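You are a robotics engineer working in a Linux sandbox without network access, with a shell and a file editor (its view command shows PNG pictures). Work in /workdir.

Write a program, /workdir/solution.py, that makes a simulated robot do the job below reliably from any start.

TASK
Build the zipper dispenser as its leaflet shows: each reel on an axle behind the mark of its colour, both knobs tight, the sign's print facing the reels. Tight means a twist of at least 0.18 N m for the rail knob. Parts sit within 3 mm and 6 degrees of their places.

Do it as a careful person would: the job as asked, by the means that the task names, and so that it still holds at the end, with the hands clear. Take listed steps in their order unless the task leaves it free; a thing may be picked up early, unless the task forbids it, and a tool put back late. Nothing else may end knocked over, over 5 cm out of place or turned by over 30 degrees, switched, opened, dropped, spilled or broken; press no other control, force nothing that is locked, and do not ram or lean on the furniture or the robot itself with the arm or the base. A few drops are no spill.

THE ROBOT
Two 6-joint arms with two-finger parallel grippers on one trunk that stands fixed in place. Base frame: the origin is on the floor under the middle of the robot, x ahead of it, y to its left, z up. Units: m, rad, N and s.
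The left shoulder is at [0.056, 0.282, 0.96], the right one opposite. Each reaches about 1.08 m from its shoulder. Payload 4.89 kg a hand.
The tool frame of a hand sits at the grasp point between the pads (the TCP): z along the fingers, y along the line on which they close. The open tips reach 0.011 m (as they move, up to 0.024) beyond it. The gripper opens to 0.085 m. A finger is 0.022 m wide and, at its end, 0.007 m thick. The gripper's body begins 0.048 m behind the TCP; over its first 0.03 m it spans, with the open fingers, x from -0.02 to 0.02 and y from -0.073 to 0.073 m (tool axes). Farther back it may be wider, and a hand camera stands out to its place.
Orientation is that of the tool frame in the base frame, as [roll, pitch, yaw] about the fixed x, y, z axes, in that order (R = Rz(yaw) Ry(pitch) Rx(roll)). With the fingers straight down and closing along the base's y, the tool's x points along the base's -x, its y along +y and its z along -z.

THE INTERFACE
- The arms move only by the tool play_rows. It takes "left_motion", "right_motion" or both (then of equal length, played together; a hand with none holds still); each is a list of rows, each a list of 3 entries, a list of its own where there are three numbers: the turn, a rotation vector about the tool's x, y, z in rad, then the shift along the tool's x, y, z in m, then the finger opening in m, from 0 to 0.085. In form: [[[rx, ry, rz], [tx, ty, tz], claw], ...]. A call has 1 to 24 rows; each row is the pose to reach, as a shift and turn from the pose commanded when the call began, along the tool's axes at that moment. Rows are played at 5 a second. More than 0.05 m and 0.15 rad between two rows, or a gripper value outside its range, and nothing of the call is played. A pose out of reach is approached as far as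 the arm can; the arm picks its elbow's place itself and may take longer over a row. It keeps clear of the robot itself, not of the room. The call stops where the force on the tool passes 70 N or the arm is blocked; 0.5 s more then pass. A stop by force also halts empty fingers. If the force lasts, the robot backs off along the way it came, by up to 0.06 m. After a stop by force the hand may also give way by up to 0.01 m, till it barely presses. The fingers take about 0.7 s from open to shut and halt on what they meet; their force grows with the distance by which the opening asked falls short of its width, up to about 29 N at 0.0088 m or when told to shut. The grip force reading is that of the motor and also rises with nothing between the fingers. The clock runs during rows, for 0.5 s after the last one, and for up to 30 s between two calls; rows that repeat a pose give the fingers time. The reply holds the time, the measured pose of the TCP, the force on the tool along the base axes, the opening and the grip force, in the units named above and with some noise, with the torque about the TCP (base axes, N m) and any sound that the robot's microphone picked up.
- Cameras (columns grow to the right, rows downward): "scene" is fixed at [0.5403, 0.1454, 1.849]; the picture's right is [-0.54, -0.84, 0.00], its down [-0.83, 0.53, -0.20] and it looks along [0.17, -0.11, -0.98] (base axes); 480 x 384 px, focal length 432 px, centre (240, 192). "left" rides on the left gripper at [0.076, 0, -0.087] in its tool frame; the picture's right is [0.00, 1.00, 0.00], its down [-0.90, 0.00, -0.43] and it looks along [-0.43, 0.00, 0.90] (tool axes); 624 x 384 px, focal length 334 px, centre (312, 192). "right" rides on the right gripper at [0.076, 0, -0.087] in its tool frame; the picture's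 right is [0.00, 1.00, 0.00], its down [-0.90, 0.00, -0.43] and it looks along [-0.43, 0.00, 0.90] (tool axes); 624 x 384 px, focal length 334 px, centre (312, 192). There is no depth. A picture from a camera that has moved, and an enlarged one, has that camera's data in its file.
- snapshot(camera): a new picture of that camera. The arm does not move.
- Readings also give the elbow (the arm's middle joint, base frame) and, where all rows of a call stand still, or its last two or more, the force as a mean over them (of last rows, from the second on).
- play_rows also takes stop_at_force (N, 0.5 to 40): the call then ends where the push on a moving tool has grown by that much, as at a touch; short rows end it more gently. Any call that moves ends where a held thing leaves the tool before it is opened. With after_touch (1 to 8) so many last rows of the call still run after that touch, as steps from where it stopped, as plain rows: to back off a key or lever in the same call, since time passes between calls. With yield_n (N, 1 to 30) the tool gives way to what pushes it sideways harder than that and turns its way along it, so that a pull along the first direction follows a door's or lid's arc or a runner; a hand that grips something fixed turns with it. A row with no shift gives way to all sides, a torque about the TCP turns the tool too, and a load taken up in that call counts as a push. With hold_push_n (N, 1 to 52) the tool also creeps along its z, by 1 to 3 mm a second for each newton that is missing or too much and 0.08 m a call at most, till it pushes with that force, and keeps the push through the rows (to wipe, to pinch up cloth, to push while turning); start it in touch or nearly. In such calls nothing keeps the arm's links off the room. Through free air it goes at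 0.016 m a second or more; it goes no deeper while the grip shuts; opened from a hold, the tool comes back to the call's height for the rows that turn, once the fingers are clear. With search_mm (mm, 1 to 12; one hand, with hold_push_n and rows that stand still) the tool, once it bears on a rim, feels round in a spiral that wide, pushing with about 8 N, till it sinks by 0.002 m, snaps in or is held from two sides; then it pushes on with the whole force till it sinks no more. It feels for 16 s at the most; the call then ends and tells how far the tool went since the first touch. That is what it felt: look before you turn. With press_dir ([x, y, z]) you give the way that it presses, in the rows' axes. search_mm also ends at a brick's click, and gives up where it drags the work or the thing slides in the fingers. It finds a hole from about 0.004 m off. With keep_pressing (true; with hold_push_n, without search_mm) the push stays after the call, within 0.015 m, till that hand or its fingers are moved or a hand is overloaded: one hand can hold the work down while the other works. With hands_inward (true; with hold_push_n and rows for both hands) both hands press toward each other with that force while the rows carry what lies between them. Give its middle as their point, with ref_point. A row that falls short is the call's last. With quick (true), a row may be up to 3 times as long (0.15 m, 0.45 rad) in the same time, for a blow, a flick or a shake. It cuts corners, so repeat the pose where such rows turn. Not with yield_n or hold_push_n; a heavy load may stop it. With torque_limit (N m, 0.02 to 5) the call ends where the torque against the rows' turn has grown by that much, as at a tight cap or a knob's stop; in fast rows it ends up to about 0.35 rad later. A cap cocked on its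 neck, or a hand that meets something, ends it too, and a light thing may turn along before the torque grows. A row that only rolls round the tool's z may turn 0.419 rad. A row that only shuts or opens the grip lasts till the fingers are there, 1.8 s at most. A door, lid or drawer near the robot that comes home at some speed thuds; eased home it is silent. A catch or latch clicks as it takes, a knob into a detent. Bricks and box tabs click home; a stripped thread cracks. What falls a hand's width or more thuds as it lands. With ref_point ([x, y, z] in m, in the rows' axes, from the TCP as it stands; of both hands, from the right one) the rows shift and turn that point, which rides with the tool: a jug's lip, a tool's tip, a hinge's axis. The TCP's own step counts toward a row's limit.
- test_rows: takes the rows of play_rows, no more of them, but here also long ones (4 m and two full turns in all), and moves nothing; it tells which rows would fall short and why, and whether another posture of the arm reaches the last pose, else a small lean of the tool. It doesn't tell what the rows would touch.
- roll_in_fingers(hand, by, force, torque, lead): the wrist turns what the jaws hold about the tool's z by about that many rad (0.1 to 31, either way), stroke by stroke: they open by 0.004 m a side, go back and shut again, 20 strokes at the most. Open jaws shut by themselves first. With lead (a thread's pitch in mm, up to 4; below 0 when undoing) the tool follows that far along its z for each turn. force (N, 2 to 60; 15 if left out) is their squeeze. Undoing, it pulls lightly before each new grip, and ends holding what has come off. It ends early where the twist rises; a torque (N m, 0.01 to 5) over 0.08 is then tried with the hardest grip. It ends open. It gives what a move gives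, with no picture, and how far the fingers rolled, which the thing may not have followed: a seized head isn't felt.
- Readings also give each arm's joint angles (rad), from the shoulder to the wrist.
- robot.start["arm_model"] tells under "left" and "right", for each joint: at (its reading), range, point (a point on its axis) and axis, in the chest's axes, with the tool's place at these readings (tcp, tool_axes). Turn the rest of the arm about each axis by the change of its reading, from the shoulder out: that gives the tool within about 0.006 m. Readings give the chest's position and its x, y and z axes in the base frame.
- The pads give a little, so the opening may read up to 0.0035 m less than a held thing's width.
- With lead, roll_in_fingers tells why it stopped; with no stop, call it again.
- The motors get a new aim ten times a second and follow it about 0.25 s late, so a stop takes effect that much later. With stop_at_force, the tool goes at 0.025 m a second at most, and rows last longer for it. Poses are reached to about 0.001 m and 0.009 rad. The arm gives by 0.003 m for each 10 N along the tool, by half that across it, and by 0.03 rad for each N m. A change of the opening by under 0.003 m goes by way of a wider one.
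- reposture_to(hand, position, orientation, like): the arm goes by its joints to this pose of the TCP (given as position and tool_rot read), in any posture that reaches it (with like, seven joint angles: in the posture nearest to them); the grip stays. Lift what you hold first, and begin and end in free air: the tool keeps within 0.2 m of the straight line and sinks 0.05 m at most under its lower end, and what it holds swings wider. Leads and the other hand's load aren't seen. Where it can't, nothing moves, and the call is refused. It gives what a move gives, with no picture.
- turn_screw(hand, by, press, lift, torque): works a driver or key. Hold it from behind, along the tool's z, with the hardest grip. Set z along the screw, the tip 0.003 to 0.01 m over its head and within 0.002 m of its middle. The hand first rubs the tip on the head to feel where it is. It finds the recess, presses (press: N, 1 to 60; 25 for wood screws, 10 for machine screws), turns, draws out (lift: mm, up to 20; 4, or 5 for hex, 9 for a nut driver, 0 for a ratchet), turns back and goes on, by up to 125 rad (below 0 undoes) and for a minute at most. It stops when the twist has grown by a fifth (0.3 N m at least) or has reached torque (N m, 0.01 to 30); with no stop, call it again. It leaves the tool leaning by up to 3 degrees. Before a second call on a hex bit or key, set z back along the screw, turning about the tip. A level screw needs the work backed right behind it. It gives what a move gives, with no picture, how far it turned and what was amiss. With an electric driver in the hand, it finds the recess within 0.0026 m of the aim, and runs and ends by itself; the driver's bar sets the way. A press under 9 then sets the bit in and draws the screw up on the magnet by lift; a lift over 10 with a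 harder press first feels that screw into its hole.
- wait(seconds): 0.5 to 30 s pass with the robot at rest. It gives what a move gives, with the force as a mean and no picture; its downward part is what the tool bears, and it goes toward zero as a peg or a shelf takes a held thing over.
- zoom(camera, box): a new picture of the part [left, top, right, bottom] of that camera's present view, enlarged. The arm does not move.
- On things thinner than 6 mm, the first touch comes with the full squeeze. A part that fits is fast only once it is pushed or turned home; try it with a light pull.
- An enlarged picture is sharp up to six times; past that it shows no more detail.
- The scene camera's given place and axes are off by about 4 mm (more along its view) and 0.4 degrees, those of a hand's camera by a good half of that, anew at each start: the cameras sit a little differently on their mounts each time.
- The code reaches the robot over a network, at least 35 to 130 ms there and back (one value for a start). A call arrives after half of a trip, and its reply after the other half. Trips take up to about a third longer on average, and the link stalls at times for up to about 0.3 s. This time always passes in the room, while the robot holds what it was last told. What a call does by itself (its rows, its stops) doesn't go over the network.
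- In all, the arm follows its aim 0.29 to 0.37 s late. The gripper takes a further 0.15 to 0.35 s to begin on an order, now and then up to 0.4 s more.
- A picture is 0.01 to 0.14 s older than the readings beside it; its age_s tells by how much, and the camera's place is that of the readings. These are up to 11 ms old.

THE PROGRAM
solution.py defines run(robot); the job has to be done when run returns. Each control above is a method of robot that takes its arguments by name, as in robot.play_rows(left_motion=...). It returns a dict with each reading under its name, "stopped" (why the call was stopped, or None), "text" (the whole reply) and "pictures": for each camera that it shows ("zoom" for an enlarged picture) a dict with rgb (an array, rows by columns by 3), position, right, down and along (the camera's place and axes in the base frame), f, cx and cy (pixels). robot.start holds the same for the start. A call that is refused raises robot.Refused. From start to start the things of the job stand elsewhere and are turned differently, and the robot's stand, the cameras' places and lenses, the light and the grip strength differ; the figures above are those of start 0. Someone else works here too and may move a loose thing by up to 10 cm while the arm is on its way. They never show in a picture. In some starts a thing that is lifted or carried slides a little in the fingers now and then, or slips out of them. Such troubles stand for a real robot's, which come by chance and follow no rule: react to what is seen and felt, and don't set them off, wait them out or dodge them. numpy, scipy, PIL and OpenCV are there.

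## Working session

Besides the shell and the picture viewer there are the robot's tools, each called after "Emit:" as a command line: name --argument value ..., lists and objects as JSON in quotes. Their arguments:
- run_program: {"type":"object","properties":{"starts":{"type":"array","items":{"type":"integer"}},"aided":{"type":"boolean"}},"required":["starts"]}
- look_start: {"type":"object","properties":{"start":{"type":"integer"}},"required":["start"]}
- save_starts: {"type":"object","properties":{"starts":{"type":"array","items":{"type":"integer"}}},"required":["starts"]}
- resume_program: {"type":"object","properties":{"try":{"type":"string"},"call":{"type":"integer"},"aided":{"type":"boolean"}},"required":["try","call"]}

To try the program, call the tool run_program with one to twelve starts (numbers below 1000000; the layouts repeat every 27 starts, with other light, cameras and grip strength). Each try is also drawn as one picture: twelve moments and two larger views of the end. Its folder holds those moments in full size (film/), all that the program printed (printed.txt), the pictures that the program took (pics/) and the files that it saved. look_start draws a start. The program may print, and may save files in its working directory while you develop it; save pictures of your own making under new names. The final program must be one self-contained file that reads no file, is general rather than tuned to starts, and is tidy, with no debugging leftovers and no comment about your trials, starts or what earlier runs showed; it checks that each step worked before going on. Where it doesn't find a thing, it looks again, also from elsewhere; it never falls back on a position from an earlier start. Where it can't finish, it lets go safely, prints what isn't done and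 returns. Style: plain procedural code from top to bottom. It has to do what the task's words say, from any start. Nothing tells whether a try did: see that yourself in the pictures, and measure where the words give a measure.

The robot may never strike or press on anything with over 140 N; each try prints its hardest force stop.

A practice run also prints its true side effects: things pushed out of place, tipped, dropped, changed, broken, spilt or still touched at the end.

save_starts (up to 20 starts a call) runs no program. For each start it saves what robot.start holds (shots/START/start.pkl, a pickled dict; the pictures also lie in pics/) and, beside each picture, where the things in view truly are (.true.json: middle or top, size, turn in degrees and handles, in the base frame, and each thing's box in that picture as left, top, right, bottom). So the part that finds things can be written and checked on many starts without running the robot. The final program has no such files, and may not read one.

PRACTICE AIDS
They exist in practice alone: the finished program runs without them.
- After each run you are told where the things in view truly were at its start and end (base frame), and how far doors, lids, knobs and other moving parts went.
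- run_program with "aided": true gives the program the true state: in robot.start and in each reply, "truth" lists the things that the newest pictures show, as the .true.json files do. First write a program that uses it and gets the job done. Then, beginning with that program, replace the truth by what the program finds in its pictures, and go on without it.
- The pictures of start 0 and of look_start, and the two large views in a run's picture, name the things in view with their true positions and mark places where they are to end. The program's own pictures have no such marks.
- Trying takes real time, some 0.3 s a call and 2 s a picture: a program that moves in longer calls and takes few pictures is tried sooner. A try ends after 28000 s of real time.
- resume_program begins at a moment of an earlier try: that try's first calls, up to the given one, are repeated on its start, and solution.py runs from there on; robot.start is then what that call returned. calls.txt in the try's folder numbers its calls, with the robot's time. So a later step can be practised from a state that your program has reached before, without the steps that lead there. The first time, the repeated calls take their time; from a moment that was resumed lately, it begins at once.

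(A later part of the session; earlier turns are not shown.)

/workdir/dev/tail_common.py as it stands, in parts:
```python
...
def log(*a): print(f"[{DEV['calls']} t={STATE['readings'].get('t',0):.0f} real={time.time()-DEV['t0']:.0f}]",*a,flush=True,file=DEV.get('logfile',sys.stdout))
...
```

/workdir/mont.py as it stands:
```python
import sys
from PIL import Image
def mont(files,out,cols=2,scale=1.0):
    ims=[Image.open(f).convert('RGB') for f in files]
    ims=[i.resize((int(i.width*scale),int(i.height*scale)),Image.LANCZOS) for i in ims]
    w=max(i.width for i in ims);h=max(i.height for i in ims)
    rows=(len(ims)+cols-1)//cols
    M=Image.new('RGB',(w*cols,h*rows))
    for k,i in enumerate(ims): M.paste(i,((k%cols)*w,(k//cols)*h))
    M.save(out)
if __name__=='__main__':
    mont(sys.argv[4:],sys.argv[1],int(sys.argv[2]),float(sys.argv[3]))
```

Emit:
run_program --starts '[0,1,2,3,4,5]' --aided true

```text
start 0: the program ran to its end; ended at 3712 s after 1771 calls; force stops 0; side effects: none; picture: runs/018_start0/film.png
truly, at the start (base frame, m): slotted upright middle [0.724, -0.367, 0.781], turned 57.0 degrees; slotted upright middle [0.813, -0.349, 0.781], turned 94.0 degrees; slotted upright middle [0.938, -0.091, 0.781], turned -18.0 degrees; slotted upright middle [0.608, 0.055, 0.781], turned 8.0 degrees; slotted upright middle [0.647, -0.321, 0.79], turned 159.0 degrees; reel axle middle [0.653, 0.408, 0.767], turned 180.0 degrees; black zipper tape reel middle [0.744, 0.298, 0.791], turned 180.0 degrees; reel axle middle [0.653, 0.318, 0.767], turned 180.0 degrees; pink zipper tape reel middle [0.863, 0.418, 0.791], turned 180.0 degrees; reel axle middle [0.647, -0.142, 0.767], turned 180.0 degrees; teal zipper tape reel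 middle [0.745, 0.418, 0.791], turned 180.0 degrees; reel axle middle [0.647, -0.232, 0.767], turned 180.0 degrees; yellow zipper tape reel middle [0.862, 0.298, 0.791], turned 180.0 degrees; guide rail middle [0.657, 0.073, 0.756], turned -90.0 degrees; header sign middle [0.894, -0.197, 0.828], turned -90.0 degrees; rail knob middle [0.654, 0.253, 0.759], turned -90.0 degrees
truly, at the end (base frame, m): slotted upright middle [0.809, 0.063, 0.796], turned 91.0 degrees; slotted upright middle [0.81, 0.007, 0.796], turned -89.0 degrees; slotted upright middle [0.811, -0.049, 0.796], turned 91.0 degrees; slotted upright middle [0.806, 0.175, 0.796], turned -89.0 degrees; slotted upright middle [0.807, 0.119, 0.796], turned -89.0 degrees; black zipper tape reel middle [0.807, 0.146, 0.82], turned -179.0 degrees; pink zipper tape reel middle [0.807, 0.091, 0.82], turned -179.0 degrees; reel axle middle [0.806, 0.147, 0.821], turned 1.0 degrees; teal zipper tape reel middle [0.81, 0.037, 0.82], turned -179.0 degrees; reel axle middle [0.807, 0.092, 0.821], turned 1.0 degrees; yellow zipper tape reel middle [0.81, -0.021, 0.82], turned 1.0 degrees; guide rail middle [0.732, 0.061, 0.778], turned -89.0 degrees; header sign middle [0.897, -0.197, 0.828], turned -90.0 degrees; rail knob middle [0.73, 0.189, 0.795], turned -108.0 degrees; rail knob middle [0.735, -0.066, 0.795], turned -47.0 degrees
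Looking the bench over again: the sign has slipped too far in the fingers
Looking the bench over again: no such part is to be seen where it can be gripped
Looking the bench over again: something is in the knob's way
Looking the bench over again: no such part is to be seen where it can be gripped
Looking the bench over again: no such part is to be seen where it can be gripped
Looking the bench over again: no such part is to be seen where it can be gripped
Not done: upright 1, upright 2, upright 5, knob 1, knob 2, reel 1, reel 2, reel 3, reel 4, sign

start 1: the program ran to its end; ended at 3125 s after 1366 calls; force stops 0; side effects: none; picture: runs/018_start1/film.png
truly, at the start (base frame, m): slotted upright middle [1.035, -0.314, 0.781], turned 148.0 degrees; slotted upright middle [0.987, -0.389, 0.781], turned 164.0 degrees; slotted upright middle [0.86, -0.407, 0.791], turned -16.0 degrees; slotted upright middle [0.652, -0.191, 0.781], turned 14.0 degrees; slotted upright middle [0.77, -0.426, 0.79], turned 58.0 degrees; reel axle middle [0.703, 0.308, 0.767], turned 180.0 degrees; black zipper tape reel middle [0.794, 0.198, 0.791], turned 180.0 degrees; reel axle middle [0.703, 0.218, 0.767], turned 180.0 degrees; pink zipper tape reel middle [0.912, 0.318, 0.791], turned 180.0 degrees; reel axle middle [0.697, -0.242, 0.767], turned 180.0 degrees; teal zipper tape reel middle [0.794, 0.318, 0.791], turned 180.0 degrees; reel axle middle [0.697, -0.332, 0.767], turned 180.0 degrees; yellow zipper tape reel middle [0.912, 0.198, 0.791], turned 180.0 degrees; guide rail middle [0.707, -0.027, 0.756], turned -90.0 degrees; header sign middle [0.944, -0.297, 0.828], turned -90.0 degrees; rail knob middle [0.704, 0.153, 0.759], turned -90.0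 degrees
truly, at the end (base frame, m): slotted upright middle [0.863, -0.139, 0.796], turned 89.0 degrees; slotted upright middle [0.863, -0.082, 0.796], turned 90.0 degrees; slotted upright middle [0.863, -0.027, 0.796], turned 90.0 degrees; slotted upright middle [0.863, 0.085, 0.796], turned -90.0 degrees; slotted upright middle [0.863, 0.029, 0.796], turned 90.0 degrees; black zipper tape reel middle [0.863, 0.056, 0.82], turned 180.0 degrees; pink zipper tape reel middle [0.863, -0.001, 0.82], turned 180.0 degrees; teal zipper tape reel middle [0.863, -0.056, 0.82], turned 180.0 degrees; yellow zipper tape reel middle [0.863, -0.113, 0.82], turned 1.0 degrees; guide rail middle [0.786, -0.027, 0.778], turned -90.0 degrees; header sign middle [0.789, -0.019, 0.805], turned -90.0 degrees; rail knob middle [0.787, 0.101, 0.795], turned -88.0 degrees; rail knob middle [0.787, -0.155, 0.795], turned 124.0 degrees
Looking the bench over again: the axle has slipped too far in the fingers
Looking the bench over again: the sign isn't in the fingers
Looking the bench over again: the rail isn't where it was
Looking the bench over again: the rail isn't where it was
Looking the bench over again: no such part is to be seen where it can be gripped
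Not done: rail, sign

start 2: the program ran to its end; ended at 3150 s after 1361 calls; force stops 0; side effects: none; picture: runs/018_start2/film.png
truly, at the start (base frame, m): slotted upright middle [0.66, -0.325, 0.79], turned 72.0 degrees; slotted upright middle [0.762, -0.315, 0.79], turned 177.0 degrees; slotted upright middle [0.965, -0.043, 0.752], turned -24.0 degrees; slotted upright middle [0.956, -0.197, 0.781], turned 14.0 degrees; slotted upright middle [0.606, -0.147, 0.781], turned 158.0 degrees; reel axle middle [0.653, 0.408, 0.767], turned 180.0 degrees; black zipper tape reel middle [0.744, 0.298, 0.791], turned 180.0 degrees; reel axle middle [0.653, 0.318, 0.767], turned 180.0 degrees; pink zipper tape reel middle [0.863, 0.418, 0.791], turned 180.0 degrees; reel axle middle [0.647, -0.142, 0.767], turned 180.0 degrees; teal zipper tape reel middle [0.745, 0.418, 0.791], turned 180.0 degrees; reel axle middle [0.647, -0.232, 0.767], turned 180.0 degrees; yellow zipper tape reel middle [0.862, 0.298, 0.791], turned 180.0 degrees; guide rail middle [0.635, 0.072, 0.756], turned 88.0 degrees; header sign middle [0.894, -0.197, 0.828], turned -90.0 degrees; rail knob middle [0.654, 0.253, 0.759], turned -90.0 degrees
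truly, at the end (base frame, m): slotted upright middle [0.812, 0.075, 0.796], turned 90.0 degrees; slotted upright middle [0.811, 0.131, 0.796], turned 90.0 degrees; slotted upright middle [0.812, -0.037, 0.796], turned 90.0 degrees; slotted upright middle [0.812, 0.019, 0.796], turned -90.0 degrees; slotted upright middle [0.811, 0.187, 0.796], turned 90.0 degrees; reel axle middle [0.72, -0.407, 0.746], turned -90.0 degrees; black zipper tape reel middle [0.811, 0.156, 0.82], turned -180.0 degrees; reel axle middle [0.815, -0.401, 0.746], turned -91.0 degrees; pink zipper tape reel middle [0.863, 0.418, 0.791], turned 180.0 degrees; teal zipper tape reel middle [0.745, 0.418, 0.791], turned 180.0 degrees; reel axle middle [0.666, 0.237, 0.755], turned -119.0 degrees; yellow zipper tape reel middle [0.861, 0.298, 0.79], turned 180.0 degrees; guide rail middle [0.736, 0.075, 0.778], turned 90.0 degrees; header sign middle [0.897, -0.197, 0.828], turned -90.0 degrees; rail knob middle [0.735, 0.203, 0.795], turned -109.0 degrees; rail knob middle [0.736, -0.053, 0.795], turned 84.0 degrees
Looking the bench over again: the right arm stopped on its way: stopped in row 4 (left hand): the arm was blocked (hand on the other arm); the commanded pose is now the measured one
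Looking the bench over again: row 1 steps farther than a row can; nothing moved
Looking the bench over again: the reel doesn't sit in its place
Looking the bench over again: the fingers met something at the axle
Looking the bench over again: no such part is to be seen where it can be gripped
Not done: reel 1, reel 2, reel 3, reel 4, sign

start 3: the program ran to its end; ended at 2295 s after 937 calls; force stops 0; side effects: none; picture: runs/018_start3/film.png
truly, at the start (base frame, m): slotted upright middle [0.939, 0.01, 0.781], turned 6.0 degrees; slotted upright middle [0.655, -0.291, 0.79], turned 86.0 degrees; slotted upright middle [0.915, -0.071, 0.79], turned -168.0 degrees; slotted upright middle [0.727, -0.351, 0.781], turned -85.0 degrees; slotted upright middle [0.955, -0.177, 0.781], turned -52.0 degrees; reel axle middle [0.653, 0.408, 0.767], turned 180.0 degrees; black zipper tape reel middle [0.744, 0.298, 0.791], turned 180.0 degrees; reel axle middle [0.653, 0.318, 0.767], turned 180.0 degrees; pink zipper tape reel middle [0.863, 0.418, 0.791], turned 180.0 degrees; reel axle middle [0.647, -0.142, 0.767], turned 180.0 degrees; teal zipper tape reel middle [0.745, 0.418, 0.791], turned 180.0 degrees; reel axle middle [0.647, -0.232, 0.767], turned 180.0 degrees; yellow zipper tape reel middle [0.862, 0.298, 0.791], turned 180.0 degrees; guide rail middle [0.657, 0.073, 0.756], turned -90.0 degrees; header sign middle [0.894, -0.197, 0.828], turned -90.0 degrees; rail knob middle [0.661, 0.241, 0.759], turned -88.0 degrees
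truly, at the end (base frame, m): slotted upright middle [0.812, 0.073, 0.796], turned 90.0 degrees; slotted upright middle [0.812, 0.185, 0.796], turned 90.0 degrees; slotted upright middle [0.812, 0.017, 0.796], turned -90.0 degrees; slotted upright middle [0.812, 0.129, 0.796], turned 90.0 degrees; slotted upright middle [0.813, -0.038, 0.796], turned -90.0 degrees; reel axle middle [0.812, 0.156, 0.821], turned 0.0 degrees; black zipper tape reel middle [0.812, 0.157, 0.82], turned -180.0 degrees; reel axle middle [0.813, -0.011, 0.821], turned -180.0 degrees; pink zipper tape reel middle [0.812, 0.101, 0.82], turned -180.0 degrees; reel axle middle [0.813, 0.045, 0.821], turned 0.0 degrees; teal zipper tape reel middle [0.813, 0.045, 0.82], turned -180.0 degrees; reel axle middle [0.812, 0.1, 0.821], turned 0.0 degrees; yellow zipper tape reel middle [0.813, -0.011, 0.82], turned 0.0 degrees; guide rail middle [0.737, 0.073, 0.778], turned -90.0 degrees; header sign middle [0.869, 0.073, 0.831], turned -90.0 degrees; rail knob middle [0.736, 0.201, 0.795], turned -102.0 degrees
Looking the bench over again: no such part is to be seen where it can be gripped
The dispenser is built.

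start 4: the program ran to its end; ended at 2887 s after 1323 calls; force stops 0; side effects: none; picture: runs/018_start4/film.png
truly, at the start (base frame, m): slotted upright middle [0.81, -0.45, 0.781], turned 10.0 degrees; slotted upright middle [0.719, -0.463, 0.781], turned 135.0 degrees; slotted upright middle [0.951, -0.143, 0.76], turned 28.0 degrees; slotted upright middle [0.945, -0.298, 0.781], turned -21.0 degrees; slotted upright middle [0.602, -0.141, 0.781], turned -179.0 degrees; reel axle middle [0.652, 0.308, 0.767], turned 180.0 degrees; black zipper tape reel middle [0.744, 0.198, 0.791], turned -180.0 degrees; reel axle middle [0.652, 0.218, 0.767], turned -180.0 degrees; pink zipper tape reel middle [0.862, 0.318, 0.791], turned -180.0 degrees; reel axle middle [0.647, -0.242, 0.767], turned -180.0 degrees; teal zipper tape reel middle [0.744, 0.318, 0.791], turned -180.0 degrees; reel axle middle [0.647, -0.332, 0.767], turned 180.0 degrees; yellow zipper tape reel middle [0.862, 0.198, 0.791], turned -180.0 degrees; guide rail middle [0.657, -0.027, 0.756], turned -90.0 degrees; header sign middle [0.894, -0.297, 0.828], turned -90.0 degrees; rail knob middle [0.654, 0.153, 0.759], turned -90.0 degrees
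truly, at the end (base frame, m): slotted upright middle [0.814, 0.03, 0.796], turned 90.0 degrees; slotted upright middle [0.813, -0.026, 0.796], turned -90.0 degrees; slotted upright middle [0.813, -0.139, 0.796], turned 90.0 degrees; slotted upright middle [0.814, -0.083, 0.796], turned 90.0 degrees; slotted upright middle [0.814, 0.085, 0.796], turned 90.0 degrees; reel axle middle [0.814, 0.003, 0.821], turned 179.0 degrees; black zipper tape reel middle [0.815, 0.057, 0.82], turned 180.0 degrees; reel axle middle [0.814, 0.056, 0.821], turned 180.0 degrees; pink zipper tape reel middle [0.814, 0.002, 0.82], turned 179.0 degrees; reel axle middle [0.814, -0.053, 0.821], turned 0.0 degrees; teal zipper tape reel middle [0.814, -0.054, 0.82], turned -180.0 degrees; reel axle middle [0.813, -0.111, 0.821], turned 180.0 degrees; yellow zipper tape reel middle [0.813, -0.11, 0.82], turned 0.0 degrees; guide rail middle [0.737, -0.026, 0.778], turned -90.0 degrees; header sign middle [0.867, -0.026, 0.831], turned -90.0 degrees; rail knob middle [0.737, -0.154, 0.795], turned -123.0 degrees
Looking the bench over again: no such part is to be seen where it can be gripped
Looking the bench over again: the right arm stopped on its way: stopped in row 9 (right hand): the held thing left the tool; the commanded pose is now the measured one
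Looking the bench over again: the fingers missed the axle
The dispenser is built.

start 5: the program ran to its end; ended at 3492 s after 1683 calls; force stops 1, the hardest at 75 N; side effects: none; picture: runs/018_start5/film.png
truly, at the start (base frame, m): slotted upright middle [0.973, -0.247, 0.781], turned -64.0 degrees; slotted upright middle [0.738, -0.366, 0.781], turned -97.0 degrees; slotted upright middle [0.642, -0.303, 0.79], turned 91.0 degrees; slotted upright middle [0.717, -0.132, 0.792], turned -90.0 degrees; slotted upright middle [0.742, -0.245, 0.778], turned -85.0 degrees; reel axle middle [0.653, 0.408, 0.767], turned 180.0 degrees; black zipper tape reel middle [0.744, 0.298, 0.791], turned 180.0 degrees; reel axle middle [0.653, 0.318, 0.767], turned 180.0 degrees; pink zipper tape reel middle [0.863, 0.418, 0.791], turned 180.0 degrees; reel axle middle [0.647, -0.142, 0.767], turned 180.0 degrees; teal zipper tape reel middle [0.745, 0.418, 0.791], turned 180.0 degrees; reel axle middle [0.647, -0.232, 0.767], turned 180.0 degrees; yellow zipper tape reel middle [0.862, 0.298, 0.791], turned 180.0 degrees; guide rail middle [0.657, 0.073, 0.756], turned -90.0 degrees; header sign middle [0.894, -0.197, 0.828], turned -90.0 degrees; rail knob middle [0.654, 0.253, 0.759], turned -90.0 degrees
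truly, at the end (base frame, m): slotted upright middle [0.821, 0.017, 0.796], turned -92.0 degrees; slotted upright middle [0.823, 0.073, 0.796], turned 88.0 degrees; slotted upright middle [0.824, 0.129, 0.796], turned 88.0 degrees; slotted upright middle [0.826, 0.185, 0.796], turned -92.0 degrees; slotted upright middle [0.82, -0.039, 0.796], turned 89.0 degrees; reel axle middle [0.823, 0.101, 0.821], turned -1.0 degrees; black zipper tape reel middle [0.825, 0.158, 0.82], turned 178.0 degrees; pink zipper tape reel middle [0.823, 0.099, 0.82], turned 178.0 degrees; reel axle middle [0.822, 0.046, 0.821], turned 178.0 degrees; teal zipper tape reel middle [0.822, 0.046, 0.82], turned 179.0 degrees; reel axle middle [0.821, -0.012, 0.821], turned -2.0 degrees; yellow zipper tape reel middle [0.821, -0.012, 0.82], turned -1.0 degrees; guide rail middle [0.748, 0.075, 0.778], turned -92.0 degrees; header sign middle [0.883, 0.071, 0.831], turned -92.0 degrees; rail knob middle [0.751, 0.203, 0.795], turned -110.0 degrees; rail knob middle [0.744, -0.053, 0.795], turned -95.0 degrees
Looking the bench over again: the axle doesn't go in
Looking the bench over again: the left arm stopped on its way: stopped in row 10 (left hand): the force on the tool passed its limit at 75 N (the readings are from after the stop); the commanded pose is now the measured one
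Looking the bench over again: the axle keeps slipping in the fingers
Looking the bench over again: the rail didn't come up
Looking the bench over again: the rail didn't come up
Not done: rail
```

```bash
cd /workdir; cat > lg.sh <<'E'
#!/bin/bash
# lg.sh run from to
grep -v "^\S* t=\S* real=\S*      " runs/$1/log.txt | grep -v checkpoint | sed 's/ t=[0-9]* real=[0-9]*//' | sed 's/play_rows stopped: stopped in row/stop/; s/: the force on the tool changed by as much.*/ F/' | awk -v a=${2:-0} -v b=${3:-99999} '{n=substr($1,2)+0; if (n>=a && n<=b) print}' | cut -c1-${4:-190}
E
chmod +x lg.sh; for s in 0 1 2 3 4 5; do echo "--- $s"; ./lg.sh 018_start$s | grep -E "TROUBLE|=====|SOUND" | sed 's/===== //; s/((.*//' | tr '\n' ' ' | cut -c1-1500; echo; done
```

```text
--- 0
[29] clear_hands () [167] fit_upright  [196] fit_upright  [228] fit_upright  [256] fit_upright  [286] fit_upright  [344] fit_rail  [377] fit_knob  [420] fit_knob  [466] fit_reel  [546] fit_reel  [617] fit_reel  [682] fit_reel  [748] fit_sign  [824] TROUBLE the sign has slipped too far in the fingers [824] clear_hands () [978] fit_knob  [997] TROUBLE no such part is to be seen where it can be gripped [997] clear_hands () [1142] fit_knob  [1161] TROUBLE something is in the knob's way [1161] clear_hands () [1379] fit_upright  [1415] TROUBLE no such part is to be seen where it can be gripped [1415] clear_hands () [1549] fit_upright  [1588] TROUBLE no such part is to be seen where it can be gripped [1588] clear_hands () [1722] fit_upright  [1770] TROUBLE no such part is to be seen where it can be gripped [1770] clear_hands () 

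--- 1
[28] clear_hands () [163] fit_upright  [195] fit_upright  [224] fit_upright  [255] fit_upright  [285] fit_upright  [316] fit_rail  [348] fit_knob  [384] fit_knob  [421] fit_reel  [492] fit_reel  [515] TROUBLE the axle has slipped too far in the fingers [515] clear_hands () [663] fit_reel  [727] fit_reel  [794] fit_reel  [867] fit_sign  [887] TROUBLE the sign isn't in the fingers [887] clear_hands () [887] TROUBLE the sign isn't in the fingers [1042] fit_rail  [1049] TROUBLE the rail isn't where it was [1049] clear_hands () [1194] fit_rail  [1201] TROUBLE the rail isn't where it was [1201] clear_hands () [1335] fit_rail  [1365] TROUBLE no such part is to be seen where it can be gripped [1365] clear_hands () 

--- 2
[29] clear_hands () [167] fit_upright  [197] fit_upright  [226] fit_upright  [257] fit_upright  [280] TROUBLE the right arm stopped on its way: stopped in row 4 (left hand): the arm was blocked (hand on the other arm); the commanded pose is now the measured one [280] clear_hands () [293] clear_hands () [432] fit_upright  [460] fit_upright  [512] fit_rail  [544] fit_knob  [602] fit_knob  [653] fit_reel  [734] TROUBLE the reel doesn't sit in its place [734] clear_hands () [915] fit_reel  [1098] TROUBLE the fingers met something at the axle [1098] clear_hands () [1275] fit_reel  [1359] TROUBLE no such part is to be seen where it can be gripped [1359] clear_hands () 

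--- 3
[29] clear_hands () [167] fit_upright  [197] fit_upright  [226] fit_upright  [255] fit_upright  [286] fit_upright  [323] fit_rail  [352] fit_knob  [397] fit_knob  [435] fit_reel  [500] fit_reel  [582] fit_reel  [653] fit_reel  [720] fit_sign  [739] TROUBLE no such part is to be seen where it can be gripped [739] clear_hands () [877] fit_sign  [910] clear_hands () [937] clear_hands () 

--- 4
[28] clear_hands () [176] fit_upright  [206] fit_upright  [235] fit_upright  [264] fit_upright  [303] fit_upright  [322] TROUBLE no such part is to be seen where it can be gripped [322] clear_hands () [476] fit_upright  [490] TROUBLE the right arm stopped on its way: stopped in row 9 (right hand): the held thing left the tool; the commanded pose is now the measured one [490] clear_hands () [490] TROUBLE the upright isn't in the fingers [648] fit_upright  [679] fit_rail  [712] fit_knob  [756] fit_knob  [790] fit_reel  [863] fit_reel  [883] TROUBLE the fingers missed the axle [883] clear_hands () [1040] fit_reel  [1109] fit_reel  [1184] fit_reel  [1255] fit_sign  [1288] clear_hands () [1321] clear_hands () 

--- 5
[29] clear_hands () [167] fit_upright  [198] fit_upright  [228] fit_upright  [257] fit_upright  [287] fit_upright  [317] fit_rail  [356] fit_knob  [391] fit_knob  [427] fit_reel  [478] TROUBLE the axle doesn't go in [478] clear_hands () [637] fit_reel  [702] fit_reel  [730] TROUBLE the left arm stopped on its way: stopped in row 10 (left hand): the force on the tool passed its limit at 75 N (the readings are from after the stop); the commanded pose is now [730] clear_hands () [885] fit_reel  [915] TROUBLE the axle keeps slipping in the fingers [915] clear_hands () [1067] fit_reel  [1156] fit_reel  [1231] fit_reel  [1308] fit_sign  [1342] clear_hands () [1375] clear_hands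 () [1515] fit_rail  [1530] TROUBLE the rail didn't come up [1530] clear_hands () [1666] fit_rail  [1682] TROUBLE the rail didn't come up [1682] clear_hands () 
```

```bash
cd /workdir && ./lg.sh 018_start0 745 830; echo; ./lg.sh 018_start0 830 1000 | cut -c1-150
```

```text
[746]   let go left
[748]  refit is_seated reel sup 0.75 moved [-0.8  1.6  0.4] [0.1 0.6 0. ] l 0.76 [1.1 1.1 0.1] r 0.68 [1.4 1.  0.8]
[748] ===== fit_sign ((67, 0, 0),)
[753] inspect True sign [ 894.  -193.3  827.1] tilt 4.3 yaw 0.0 sup 0.60 cpu 2.1
[753]   plan_move cost 1.28 cpu 0
[753] plan right cost 1.28 w 5  z pick [ -6.4  50.6 -86. ] z place [ -0.   50.  -86.6] tcp in part [ -0.  -27.5 148. ] to [869.5  72.2 757.1] skew 0
[757]  refit take_hold sign sup 0.68 moved [1.2 0.2 0.2] [-0.1  0.8 -0.2]
[760]  picked, width 5.2 force [1.5 0.5 0.1]
[762]  fingers check_grip sign sup 0.74 w 5.1 moved [1.5 0.6 0.8] [ 0.7 -0.6  0.4] off square 1.1 cpu 0
[764]  fingers check_grip sign sup 0.72 w 5.1 moved [ 0.9  0.3 -1.2] [ 0.1  0.6 -0. ] off square 0.9 cpu 0
[771]  fingers line_up sign sup 0.87 w 5.1 moved [ 0.3 -0.5 -3.4] [ 0.  -0.8  0.7] off square 1.7 r 0.59 [-0.9  0.1 -0.1] l 0.69 [ 1.7  0.4 -0.3] l 0.69 [ 1.8  0.2 -0.2] cpu 0
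[774]     stop 11 (right hand) F
[774]   push left 1.5 [-0.6  0.9 -2.6] [ 20. 110. -70.]
[775]     stop 9 (right hand) F
[776]     stop 17 (right hand) F
[777]     stop 5 (right hand) F
[777]   push left 11.6 [-0.3 -0.1  0.6] [ -50.  110. -200.]
[780]  fingers check_grip sign sup 0.78 w 5.0 moved [ 0.   0.  -1.5] [ 0.1  0.6 -0. ] off square 1.5 cpu 0
[787]  fingers line_up sign sup 0.79 w 5.0 moved [-1.5 -0.  -0.3] [-0.1 -0.7  0. ] off square 1.7 r 0.53 [-0.6  0.  -0. ] l 0.73 [ 1.6  0.1 -0.1] l 0.73 [ 1.6  0.1 -0.1] cpu 0
[790]   push left 1.5 [-0.3 -0.3  0.7] [  50.   60. -160.]
[792]     stop 12 (right hand) F
[795]  fingers check_grip sign sup 0.73 w 4.7 moved [ 0.3  0.1 -1.2] [0.1 0.2 0.1] off square 1.7 cpu 0
[802]  fingers line_up sign sup 0.80 w 4.7 moved [-1. -0. -0.] [-0.  -0.5 -0. ] off square 2.0 r 0.53 [-0.5 -0.  -0. ] l 0.69 [ 1.6  0.1 -0.1] l 0.69 [ 1.6  0.1 -0. ] cpu 0
[805]     stop 7 (right hand) F
[805]   push left 6.5 [ 0.   0.5 -2.5] [-20.  70. -90.]
[806]   wiggle [-0.7  0.4 -0.8]
[807]     stop 5 (right hand) F
[807]   push left 4.0 [-0.6  0.2 -1.2] [ 140.   80. -190.]
[813]  fingers line_up sign sup 0.81 w 4.7 moved [-0.6  0.   0.2] [ 0.1 -0.6  0. ] off square 2.5 r 0.53 [-0.5 -0.  -0. ] l 0.65 [ 1.7  0.1 -0.1] l 0.65 [ 1.6  0.1 -0. ] cpu 0
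[816]     stop 8 (right hand) F
[816]   push left 6.9 [ 0.   0.4 -2.4] [  60.   20. -140.]
[817]   wiggle [-0.3  0.2 -3.3]
[818]     stop 5 (right hand) F
[818]   push left 3.8 [-0.3  1.3 -4.2] [  40.   90. -240.]
[824]  fingers line_up sign sup 0.81 w 4.8 moved [-0.5  0.1 -0.5] [-0.1 -0.3 -0. ] off square 2.7 r 0.60 [-0.6  0.  -0. ] l 0.70 [ 1.7  0.  -0.1] l 0.69 [ 1.6  0.2 -0.1] cpu 0
[824] TROUBLE the sign has slipped too far in the fingers
[824] ===== clear_hands ()
[826]  fingers check_grip sign sup 0.69 w 4.8 moved [ 1.6 -0.  -0.9] [ 0.1  0.3 -0.3] off square 2.4 cpu 0
[830]     stop 5 (right hand) F
[830]   push left 9.0 [0.  0.6 0.3] [  10.   20. -310.]

[830]     stop 5 (right hand) F
[830]   push left 9.0 [0.  0.6 0.3] [  10.   20. -310.]
[832]   let go right
[971]  refit follow_base base sup 0.92 moved [-1.7 -0.9 -0.2] [0.  0.  0.3]
[971]  refit is_seated upright sup 0.82 moved [0.3 0.  0.1] [0.  0.1 0.3]
[971]  refit is_seated upright sup 0.74 moved [ 0.6 -0.3  0.5] [ 0.1 -0.3 -0.4]
[971]  refit is_seated upright sup 0.73 moved [-0.3  0.3  0.1] [0.1 0.2 0.3]
[971]  refit is_seated upright sup 0.72 moved [-0.6  0.2 -0. ] [0.1 0.4 0.3]
[971]  refit is_seated upright sup 0.79 moved [-0.1 -0.1  0.4] [ 0.2  0.1 -0.9]
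[971]  refit is_seated rail sup 0.80 moved [0.6 0.  0.5] [-0.1 -0.  -0. ]
[971]  refit is_seated knob sup 0.78 moved [-0.2 -0.5 -1.8] [-0.  0.  0.]
[971]  refit is_seated knob sup 0.77 moved [-0.4 -0.4 -3.3] [-0.  0. -0.]
[978]  refit is_seated knob sup 0.69 moved [ 0.9  1.1 -2.8] [-0.  0. -0.] r 0.77 [ 1.4 -0.6 -0.4] r 0.41 [0. 0. 0.] r 0.63 [ 2.6  0.6 -0.1]
[978]   NOT SEATED knob [736.4 -57.  795. ] tilt 0.1 yaw 0.2 sup 0.71
[978]  refit is_seated reel sup 0.80 moved [-1.1 -0.3  0.3] [ 0.1  0.2 -0. ]
[978]  refit is_seated reel sup 0.85 moved [0.2 0.7 0.1] [-0.3 -0.1  0. ]
[978]  refit is_seated reel sup 0.74 moved [ 0.3  0.3 -0. ] [ 0.2 -0.1 -0. ]
[978]  refit is_seated reel sup 0.83 moved [-0.5  1.   1.4] [ 0.1  0.1 -0. ]
[978] survey 64 cpu 70
[978] ===== fit_knob ((-65, -128, 0),)
[985] inspect False knob [ 805.8 -128.4  757.7] tilt 81.8 yaw 178.9 sup 0.33 cpu 12.3
[991] inspect False knob [ 802.4 -266.3  753.8] tilt 85.9 yaw 2.5 sup 0.29 cpu 14.2
[997] inspect False knob [ 802.4 -266.3  753.8] tilt 85.9 yaw 2.5 sup 0.29 cpu 15.4
[997] TROUBLE no such part is to be seen where it can be gripped
[997] ===== clear_hands ()
```

```bash
cd /workdir && ls runs/018_start0 | grep -E "sign"; python3 mont.py /tmp/a.png 1 1 runs/018_start0/o0771_line_up_sign.jpg runs/018_start0/o0787_line_up_sign.jpg runs/018_start0/o0802_line_up_sign.jpg; ./lg.sh 018_start3 720 915;  ./lg.sh 018_start4 1255 1290; ./lg.sh 018_start5 1308 1345
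```

```text
ck_748_sign.pkl
o0753_inspect_sign.jpg
o0757_take_hold_sign.jpg
o0762_check_grip_sign.jpg
o0764_check_grip_sign.jpg
o0771_line_up_sign.jpg
o0780_check_grip_sign.jpg
o0787_line_up_sign.jpg
o0795_check_grip_sign.jpg
o0802_line_up_sign.jpg
o0813_line_up_sign.jpg
o0824_line_up_sign.jpg
o0826_check_grip_sign.jpg
[720]  refit is_seated reel sup 0.86 moved [-1.3 -0.5 -0.5] [-0.3 -0.1 -0. ] l 0.72 [-0.1 -0.8  0.2] r 0.78 [ 1.6 -0.2  0.6]
[720] ===== fit_sign ((67, 0, 0),)
[725] inspect True sign [ 898.2 -203.6  831.8] tilt 5.5 yaw 0.1 sup 0.65 cpu 2.0
[725]   plan_move cost inf cpu 1
[733] inspect False sign [1061.8  224.3  812.1] tilt 0.8 yaw 73.6 sup 0.21 cpu 4.6
[739] inspect False sign [1063.9  266.7  813.7] tilt 1.5 yaw 14.5 sup 0.12 cpu 4.4
[739] TROUBLE no such part is to be seen where it can be gripped
[739] ===== clear_hands ()
[877]  refit follow_base base sup 0.77 moved [-1.2  0.3 -0.4] [0.  0.  0.4]
[877]  refit is_seated upright sup 0.72 moved [-0.1 -0.2  0.4] [ 0.2  0.2 -0. ]
[877]  refit is_seated upright sup 0.64 moved [ 0.  -0.4  1. ] [ 0.1 -0.2 -0.2]
[877]  refit is_seated upright sup 0.67 moved [0.6 0.3 0.5] [0.1 0.1 0.1]
[877]  refit is_seated upright sup 0.67 moved [0.5 0.3 0.8] [-0.1  0.4 -0.4]
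[877]  refit is_seated upright sup 0.80 moved [ 0.5 -0.2  0.9] [0.3 0.2 0. ]
[877]  refit is_seated rail sup 0.67 moved [-0.4  0.1  1.6] [-0.1 -0.5 -0.1]
[877]  refit is_seated knob sup 0.69 moved [-0.2  0.2 -2.2] [-0.  0.  0.]
[877]  refit is_seated knob sup 0.70 moved [-0.8  0.1 -2.3] [ 0. -0. -0.]
[877]  refit is_seated reel sup 0.72 moved [-1.4 -0.3 -0.4] [-0.1  0.2 -0. ]
[877]  refit is_seated reel sup 0.62 moved [ 0.3  0.  -0.6] [-0.1  0.3 -0. ]
[877]  refit is_seated reel sup 0.68 moved [ 0.7  0.2 -0.3] [ 0.1 -0.   0. ]
[877]  refit is_seated reel sup 0.80 moved [ 0.5  0.  -0.2] [-0.3 -0.4  0. ]
[877] survey 64 cpu 60
[877] ===== fit_sign ((67, 0, 0),)
[881] inspect True sign [ 896.9 -197.7  826.9] tilt 6.0 yaw 0.0 sup 0.71 cpu 0.6
[881]   plan_move cost 1.46 cpu 0
[881] plan right cost 1.46 w 5  z pick [ -9.   50.3 -85.9] z place [ -0.3  50.  -86.6] tcp in part [ -0.  -27.5 148. ] to [868.7  73.2 756.1] skew 0
[885]  refit take_hold sign sup 0.73 moved [-0.3  0.2 -0. ] [-0.2 -0.2 -0.1]
[888]  picked, width 4.8 force [ 0.2 -0.2 -0.8]
[890]  fingers check_grip sign sup 0.84 w 4.8 moved [-1.4 -0.   0.7] [ 0.1  0.  -0.1] off square 0.0 cpu 0
[892]  fingers check_grip sign sup 0.82 w 4.8 moved [ 0.1  0.1 -0.7] [ 0.   0.1 -0. ] off square 0.1 cpu 0
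[900]  fingers line_up sign sup 0.78 w 4.8 moved [ 0.6 -0.1 -1.2] [-0.  -0.1 -0. ] off square 0.1 r 0.33 [0. 0. 0.] l 0.69 [-0.2 -0.2 -0.3] l 0.82 [-0.2  0.9 -0.6] cpu 0
[903]   push left 0.6 [-1.2  0.3 -1.5] [-40.   0. -20.]
[906]     stop 10 (right hand) F
[906]   push left 0.6 [-0.3  0.3  1.1] [-20.  10.  30.]
[908]   let go right
[910]  refit is_seated sign sup 0.85 moved [ 0.3  0.1 -0.5] [-0.5  0.2 -0.2] l 0.71 [-0.2  0.2 -0.8] r 0.55 [0.3 0.  0. ]
[910] ===== clear_hands ()
[1255]  refit is_seated reel sup 0.91 moved [-1.2 -0.7  0.1] [-0.2  0.1 -0. ] l 0.73 [-0.2  0.2 -0.1] r 0.75 [-0.   0.6  0.3]
[1255] ===== fit_sign ((67, 0, 0),)
[1260] inspect True sign [ 896.9 -297.5  827.2] tilt 5.9 yaw 0.0 sup 0.79 cpu 1.9
[1260]   plan_move cost 0.87 cpu 0
[1260] plan right cost 0.87 w 5  z pick [ -9.7  34.4 -93.4] z place [ -0.1  34.2 -94. ] tcp in part [ -0.   -2.4 141.6] to [869.4 -27.1 756.8] skew 0
[1264]  refit take_hold sign sup 0.60 moved [-0.8  0.7  0.4] [-0.3 -0.5  0.2]
[1267]  picked, width 4.7 force [ 0.3 -0.4 -0.4]
[1269]  fingers check_grip sign sup 0.75 w 4.7 moved [0.4 0.1 4.7] [ 0.1  0.2 -0.1] off square 0.2 cpu 0
[1271]  fingers check_grip sign sup 0.79 w 4.7 moved [0.1 0.  1.8] [0.1 0.4 0.1] off square 0.4 cpu 0
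[1278]  fingers line_up sign sup 0.77 w 4.7 moved [ 1.1 -0.3 -2. ] [0.1 0.1 0. ] off square 0.6 r 0.00 [0. 0. 0.] l 0.62 [-0.2  0.3 -0.2] l 0.83 [-0.   0.2 -0.1] cpu 0
[1281]   push left 0.6 [-0.8 -1.1 -0.7] [-30.  50. -10.]
[1282]     stop 11 (right hand) F
[1284]   push left -4.8 [-1.2 -1.4  0.7] [-170.  130.  -10.]
[1286]   let go right
[1288]  refit is_seated sign sup 0.67 moved [-0.4  1.3  1.7] [-0.6 -1.5  1.1] l 0.74 [-0.   0.1 -0.1] r 0.69 [1.1 0.1 0.4]
[1288] ===== clear_hands ()
[1308]  refit is_seated reel sup 0.87 moved [-1.2 -0.   0.6] [-0.5 -0.4  0. ] l 0.84 [ 0.1 -0.1 -0.7] r 0.74 [ 0.1  1.1 -1.5]
[1308] ===== fit_sign ((67, 0, 0),)
[1313] inspect True sign [ 896.5 -197.6  827. ] tilt 5.9 yaw -0.0 sup 0.80 cpu 0.8
[1313]   plan_move cost 1.43 cpu 0
[1313] plan right cost 1.43 w 5  z pick [ -8.9  50.1 -86.1] z place [  0.7  50.  -86.6] tcp in part [ -0.  -27.5 148. ] to [870.8  72.5 755.3] skew 0
[1317]  refit take_hold sign sup 0.86 moved [ 0.4  0.3 -0.1] [-0.2 -0.2  0. ]
[1320]  picked, width 4.5 force [0.4 0.4 0.3]
[1322]  fingers check_grip sign sup 0.79 w 4.5 moved [-1.6  0.1  0.4] [ 0.1 -0.4  0.3] off square 0.6 cpu 0
[1324]  fingers check_grip sign sup 0.75 w 4.5 moved [ 1.1  0.1 -0.9] [-0.   0.2 -0. ] off square 0.4 cpu 0
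[1332]  fingers line_up sign sup 0.75 w 4.5 moved [0.9 0.7 0.4] [-0.3 -0.1 -0.1] off square 0.5 r 0.44 [0. 0. 0.] l 0.67 [ 0.1  0.6 -0.4] l 0.80 [-0.1 -0.4 -1.1] cpu 0
[1335]   push left -0.1 [0.2 0.2 0.5] [-30.   0.  10.]
[1336]     stop 10 (right hand) F
[1338]     stop 9 (right hand) F
[1338]   push left -0.0 [ 0.1  0.5 -0.1] [220. -20. -10.]
[1340]   let go right
[1342]  refit is_seated sign sup 0.75 moved [-1.2  0.9 -1. ] [-0.  -0.9 -0.3] l 0.71 [-0.   0.3 -1.1] r 0.65 [0.7 0.  0. ]
[1342] ===== clear_hands ()
```

View /tmp/a.png

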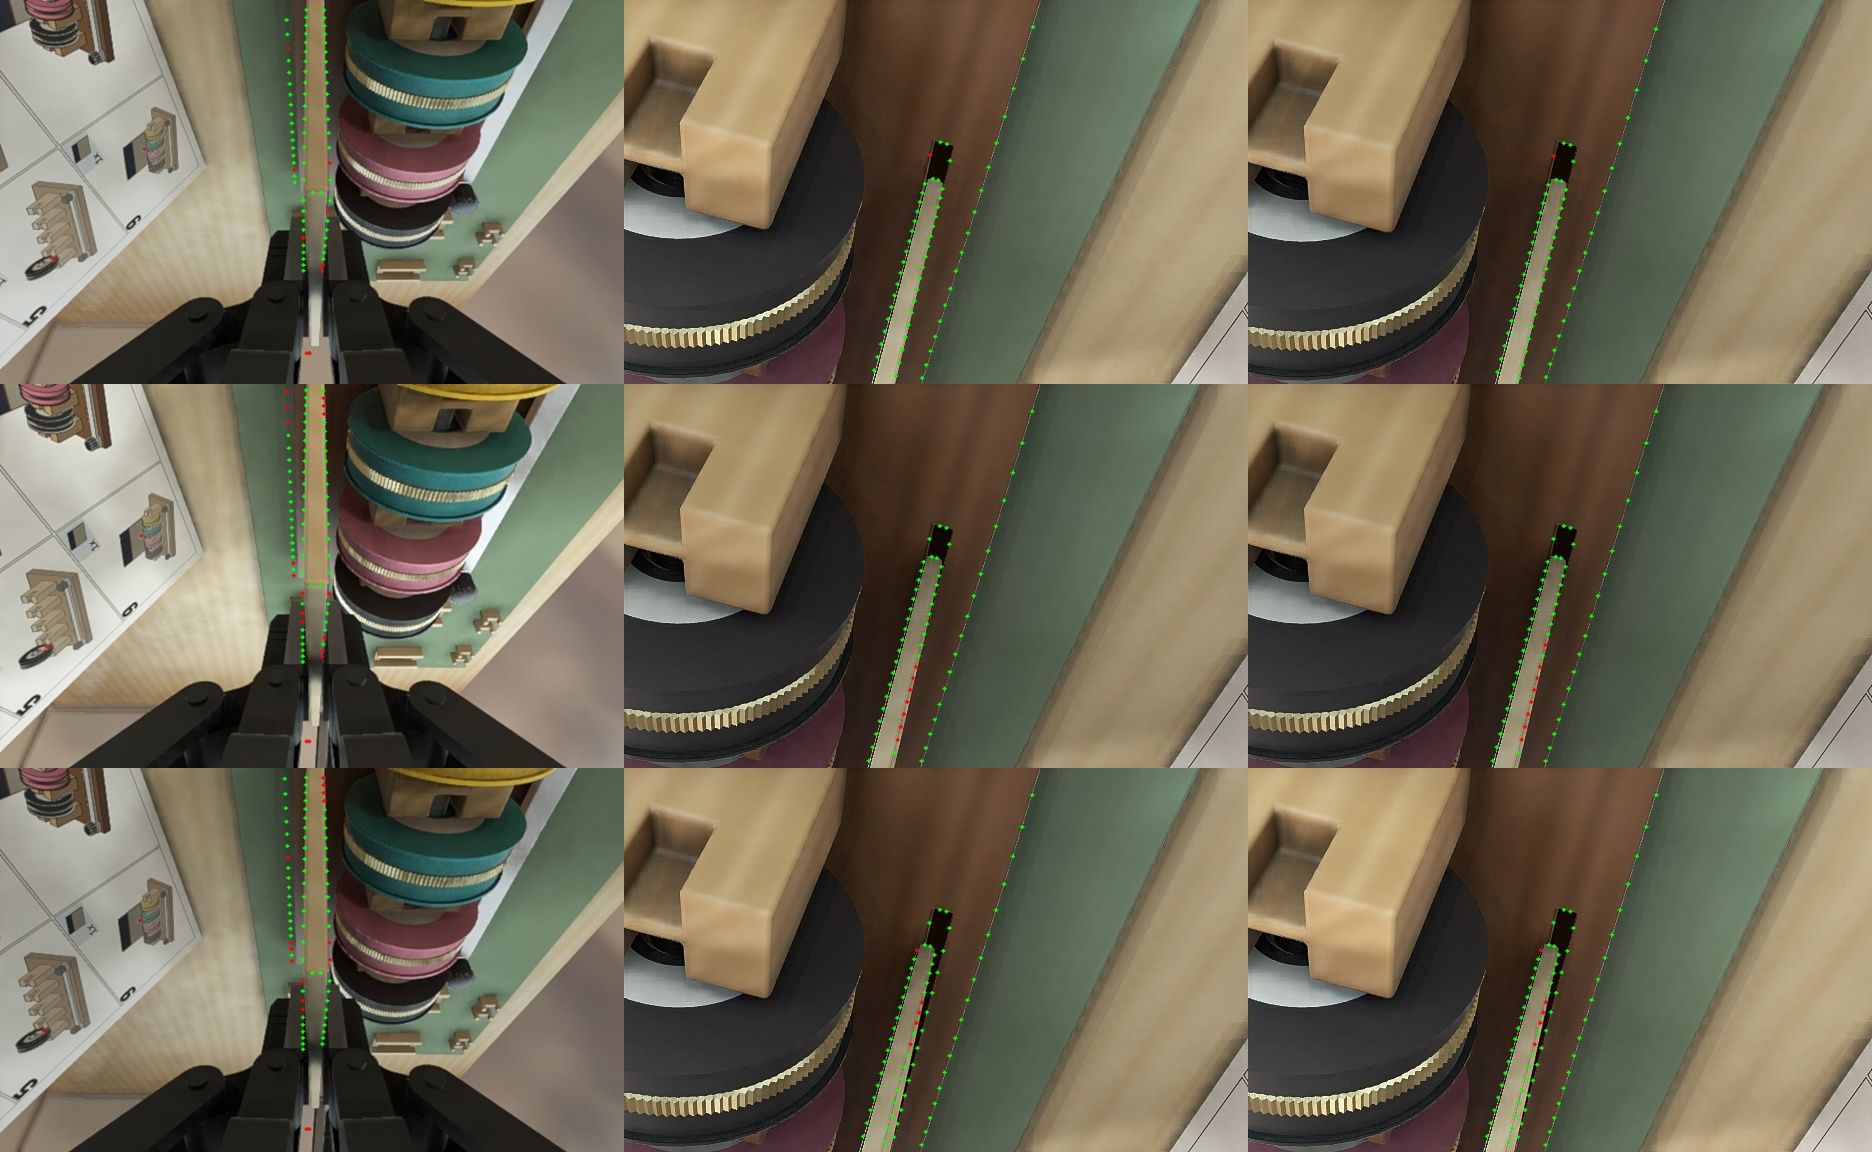

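```bash
cd /workdir && ./lg.sh 018_start1 492 530; echo; ./lg.sh 018_start1 867 900;  echo; ./lg.sh 018_start2 257 295; echo; ./lg.sh 018_start2 653 740
```

```text
[492]  refit is_seated reel sup 0.77 moved [-1.2 -0.4 -0.6] [ 0.1 -0.2 -0. ] l 0.83 [ 0.7 -0.2  0.6] r 0.72 [ 1.  -0.6  0.7]
[492] ===== fit_reel ((-42, 28, 0),)
[498] inspect True reel [912.  317.  791.6] tilt 89.9 yaw -0.0 sup 0.88 cpu 0.9
[502] inspect True axle [702.3 217.4 767. ] tilt 89.6 yaw -0.1 sup 0.86 cpu 0.7
[502]   plan_move cost 1.08 cpu 0
[502] plan left cost 1.08 w 12  z pick [ -0.   16.7 -98.6] z place [ 25.5  17.2 -95.2] tcp in part [  0.  -15.8  30.8] to [912.  317.  791.6] skew 0
[505]  refit take_hold axle sup 0.81 moved [-0.1  0.7 -0.1] [-0.  0.  0.]
[508]  picked, width 11.700000000000001 force [ 1.3  0.5 -0.3]
[510]  fingers check_grip axle sup 0.71 w 11.7 moved [-1.1 -0.1  0.9] [-0.   3.7  0.4] off square 3.5 cpu 0
[512]  fingers check_grip axle sup 0.79 w 11.7 moved [ 0.1  0.  -0.6] [-0.   0.8  0.2] off square 4.4 cpu 0
[515]  fingers line_up axle sup 0.73 w 11.7 moved [-1.9 -0.1  0.7] [ 0.   2.5 -0.1] off square 6.8 l 0.70 [-0.1 -0.2 -0. ] cpu 0
[515] TROUBLE the axle has slipped too far in the fingers
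[515] ===== clear_hands ()
[518]  fingers check_grip axle sup 0.73 w 11.7 moved [1.1 0.3 0.4] [-0.   0.4  0.2] off square 7.2 cpu 0
[522]     stop 7 (left hand) F
[522]   push left 0.4 [ 0.6 -0.7  0.1] [  0.  10. -10.]
[524]   let go left

[867]  refit is_seated reel sup 0.91 moved [-0.9 -0.5 -0. ] [0.2 0.1 0. ] l 0.82 [ 0.   0.2 -0.3] r 0.78 [-0.6  0.6 -0.6]
[867] ===== fit_sign ((67, 0, 0),)
[872] inspect True sign [ 945.9 -297.3  826.9] tilt 6.0 yaw -0.0 sup 0.82 cpu 0.8
[872]   plan_move cost 2.78 cpu 1
[872] plan right cost 2.78 w 5  z pick [  2.8  42.1 -90.6] z place [ -0.1  50.  -86.6] tcp in part [ -0.   -7.5 148. ] to [918.4 -26.9 756.7] skew 9
[876]  refit take_hold sign sup 0.87 moved [ 0.9  0.1 -0.1] [0.1 0.1 0.1]
[879]  picked, width 6.3 force [-5.6 -0.5  2.4]
[881]  fingers check_grip sign sup 0.78 w 4.7 moved [-1.8  5.9 -2.8] [-1.6 -3.9 -0.4] off square 4.0 cpu 1
[884]  fingers check_grip sign sup 0.81 w 4.7 moved [-3.1  0.  -0.7] [-0.  -3.  -0.2] off square 6.9 cpu 0
[886]  fingers check_grip sign sup 0.76 w 5.0 moved [-0.6 -0.1  2.5] [ 0.1 -1.5  0.2] off square 8.5 cpu 0
[887] TROUBLE the sign isn't in the fingers
[887] ===== clear_hands ()
[887] TROUBLE the sign isn't in the fingers
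[888]     stop 7 (right hand) F
[890]   let go right

[257]  refit is_seated upright sup 0.75 moved [ 0.1 -0.2  0. ] [-0.1 -0.   0.3] l 0.92 [-0.4  0.2 -0.2] r 0.93 [ 0.1 -0.4 -0.2]
[257] ===== fit_upright ((11, -56, 0),)
[263] inspect True upright [ 955.6 -197.2  776.8] tilt 0.1 yaw 103.4 sup 0.72 cpu 1.0
[263]   plan_move cost 2.00 cpu 0
[263] plan right cost 2.00 w 50  z pick [ 25.1   6.  -96.6] z place [ -0.   25.9 -96.6] tcp in part [ 0.   3.5 69. ] to [813.7  15.8 771.6] skew 0
[267]  refit take_hold upright sup 0.00 moved [0. 0. 0.] [-0. -0.  0.]
[270]  picked, width 49.8 force [-0.3  0.1 -0.1]
[272]  fingers check_grip upright sup 0.19 w 49.8 moved [-3.9 -0.3 14.2] [  0.1 -26.2   0.2] off square 26.2 cpu 1
[276]  fingers check_grip upright sup 0.82 w 49.8 moved [-0.5 -0.  -3. ] [ 0.1 -0.3 -0.3] off square 0.6 cpu 0
[279]  fingers check_grip upright sup 0.76 w 49.8 moved [-0.8  0.   2. ] [0.2 0.9 0.3] off square 0.7 cpu 0
[280]     stop 4 (left hand): the arm was blocked (hand on the other arm); the commanded pose is now the measu
[280] TROUBLE the right arm stopped on its way: stopped in row 4 (left hand): the arm was blocked (hand on the other arm); the commanded pose is now the measured one
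[280] ===== clear_hands ()
[282]  fingers check_grip upright sup 0.70 w 49.8 moved [0.6 0.1 0.1] [ 0.2 -0.3  0.2] off square 0.5 cpu 0
[284]  fingers check_grip upright sup 0.64 w 49.8 moved [ 0.1 -0.1 -0.4] [0.2 0.  0.3] off square 0.6 cpu 1
[288]     stop 8 (right hand) F
[288]   push left -0.2 [-0.4  0.7  0.8] [ 20. -30. -20.]
[290]   let go right
[293] ===== clear_hands ()

[653]  refit is_seated knob sup 0.69 moved [ 0.1  0.5 -2.2] [ 0.  0. -0.] r 0.75 [ 2.7 -2.4 -1. ] r 0.44 [0. 0. 0.] r 0.31 [0. 0. 0.]
[653] ===== fit_reel ((-42, 84, 0),)
[658] inspect True reel [744.7 296.7 791.8] tilt 90.1 yaw -0.0 sup 0.90 cpu 0.7
[665] inspect True axle [ 647.3 -141.9  766.6] tilt 89.9 yaw -0.2 sup 0.78 cpu 0.7
[665]   plan_move cost 1.01 cpu 0
[665] plan left cost 1.01 w 12  z pick [  0.1  17.2 -98.5] z place [ -0.  -17.2 -98.5] tcp in part [  0.  -15.8  30.8] to [744.7 296.7 791.8] skew 0
[670]  refit take_hold axle sup 0.78 moved [-0.  -1.9  0.7] [-0.   0.   0.1]
[673]  picked, width 11.700000000000001 force [-2.2  0.7  0.6]
[675]  fingers check_grip axle sup 0.55 w 11.7 moved [-2.9 -0.1  3.5] [ 0.   1.9 -0.1] off square 1.9 cpu 1
[678]  fingers check_grip axle sup 0.74 w 11.7 moved [-0.1  1.1 11.2] [ 0.2 -8.4  0.1] off square 6.6 cpu 1
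[680]  fingers check_grip axle sup 0.71 w 11.7 moved [-1.1 -0.   2.2] [ 0.   1.9 -0.1] off square 4.7 cpu 0
[685]  fingers line_up axle sup 0.67 w 11.7 moved [  6.4  -0.4 -15.7] [-0.   4.1 -0. ] off square 0.8 l 0.88 [-0.  -0.7  0.8] r 0.79 [ 1.3 -1.2  0.7] cpu 1
[689]   push left 0.9 [ 0.8  0.1 -0.7] [10.  0. 20.]
[691]   let go left
[696] inspect True reel [744.6 296.2 791.9] tilt 89.9 yaw 0.1 sup 0.86 cpu 0.7
[696]   axle_in None
[697]   pinch 62.0 62.6
[700]   pinch 45.0 49.3
[701]   pinch 62.0 62.5
[702]   plan_move cost 0.43 cpu 0
[702] plan left cost 0.43 w 26  z pick [   0.    -0.2 -100. ] z place [  -0.    0. -100.] tcp in part [47.5 -0.   0. ] to [814.7 155.8 821.5] skew 0
[705]  refit take_hold reel sup 0.84 moved [ 0.4 -0.3 -0.1] [ 0.  -0.  -0.1]
[708]  picked, width 26.0 force [-0.3  0.3  0.7]
[710]  fingers check_grip reel sup 0.72 w 26.0 moved [ 0.5 -0.2  0.3] [-0.6 -0.1  0.1] off square 0.3 cpu 0
[712]  fingers check_grip reel sup 0.71 w 26.0 moved [-0.5 -0.2 -0.4] [-0.4 -0.1  0.1] off square 0.8 cpu 0
[718]  fingers line_up reel sup 0.83 w 26.0 moved [-0.7  0.3  3.3] [ 0.  -0.2 -0.1] off square 0.7 l 0.57 [2.2 0.  1.4] r 0.63 [ 3.6  0.3 -0.3] cpu 0
[722]   push left -2.9 [0.  1.6 1.6] [-20. -10.  20.]
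[724]   let go left
[726]  refit is_seated reel sup 0.64 moved [-3.2 -0.2 -2. ] [-0.1 -1.2 -0. ] l 0.89 [ 3.2 -2.2  0.2] r 0.70 [ 3.6 -0.2 -0.3]
[734]  refit is_seated reel sup 0.75 moved [-1.2 -0.2 -2.8] [ 0.1  0.1 -0. ] l 0.56 [ 2.4 -0.1  1.4] l 0.88 [ 3.9 -2.3 -0.4] l 0.81 [ 4.  -2.1 -0.6]
[734]   NOT SEATED reel [814.7 155.8 821.5] tilt 90.0 yaw -45.2 sup 0.86
[734] TROUBLE the reel doesn't sit in its place
[734] ===== clear_hands ()
```

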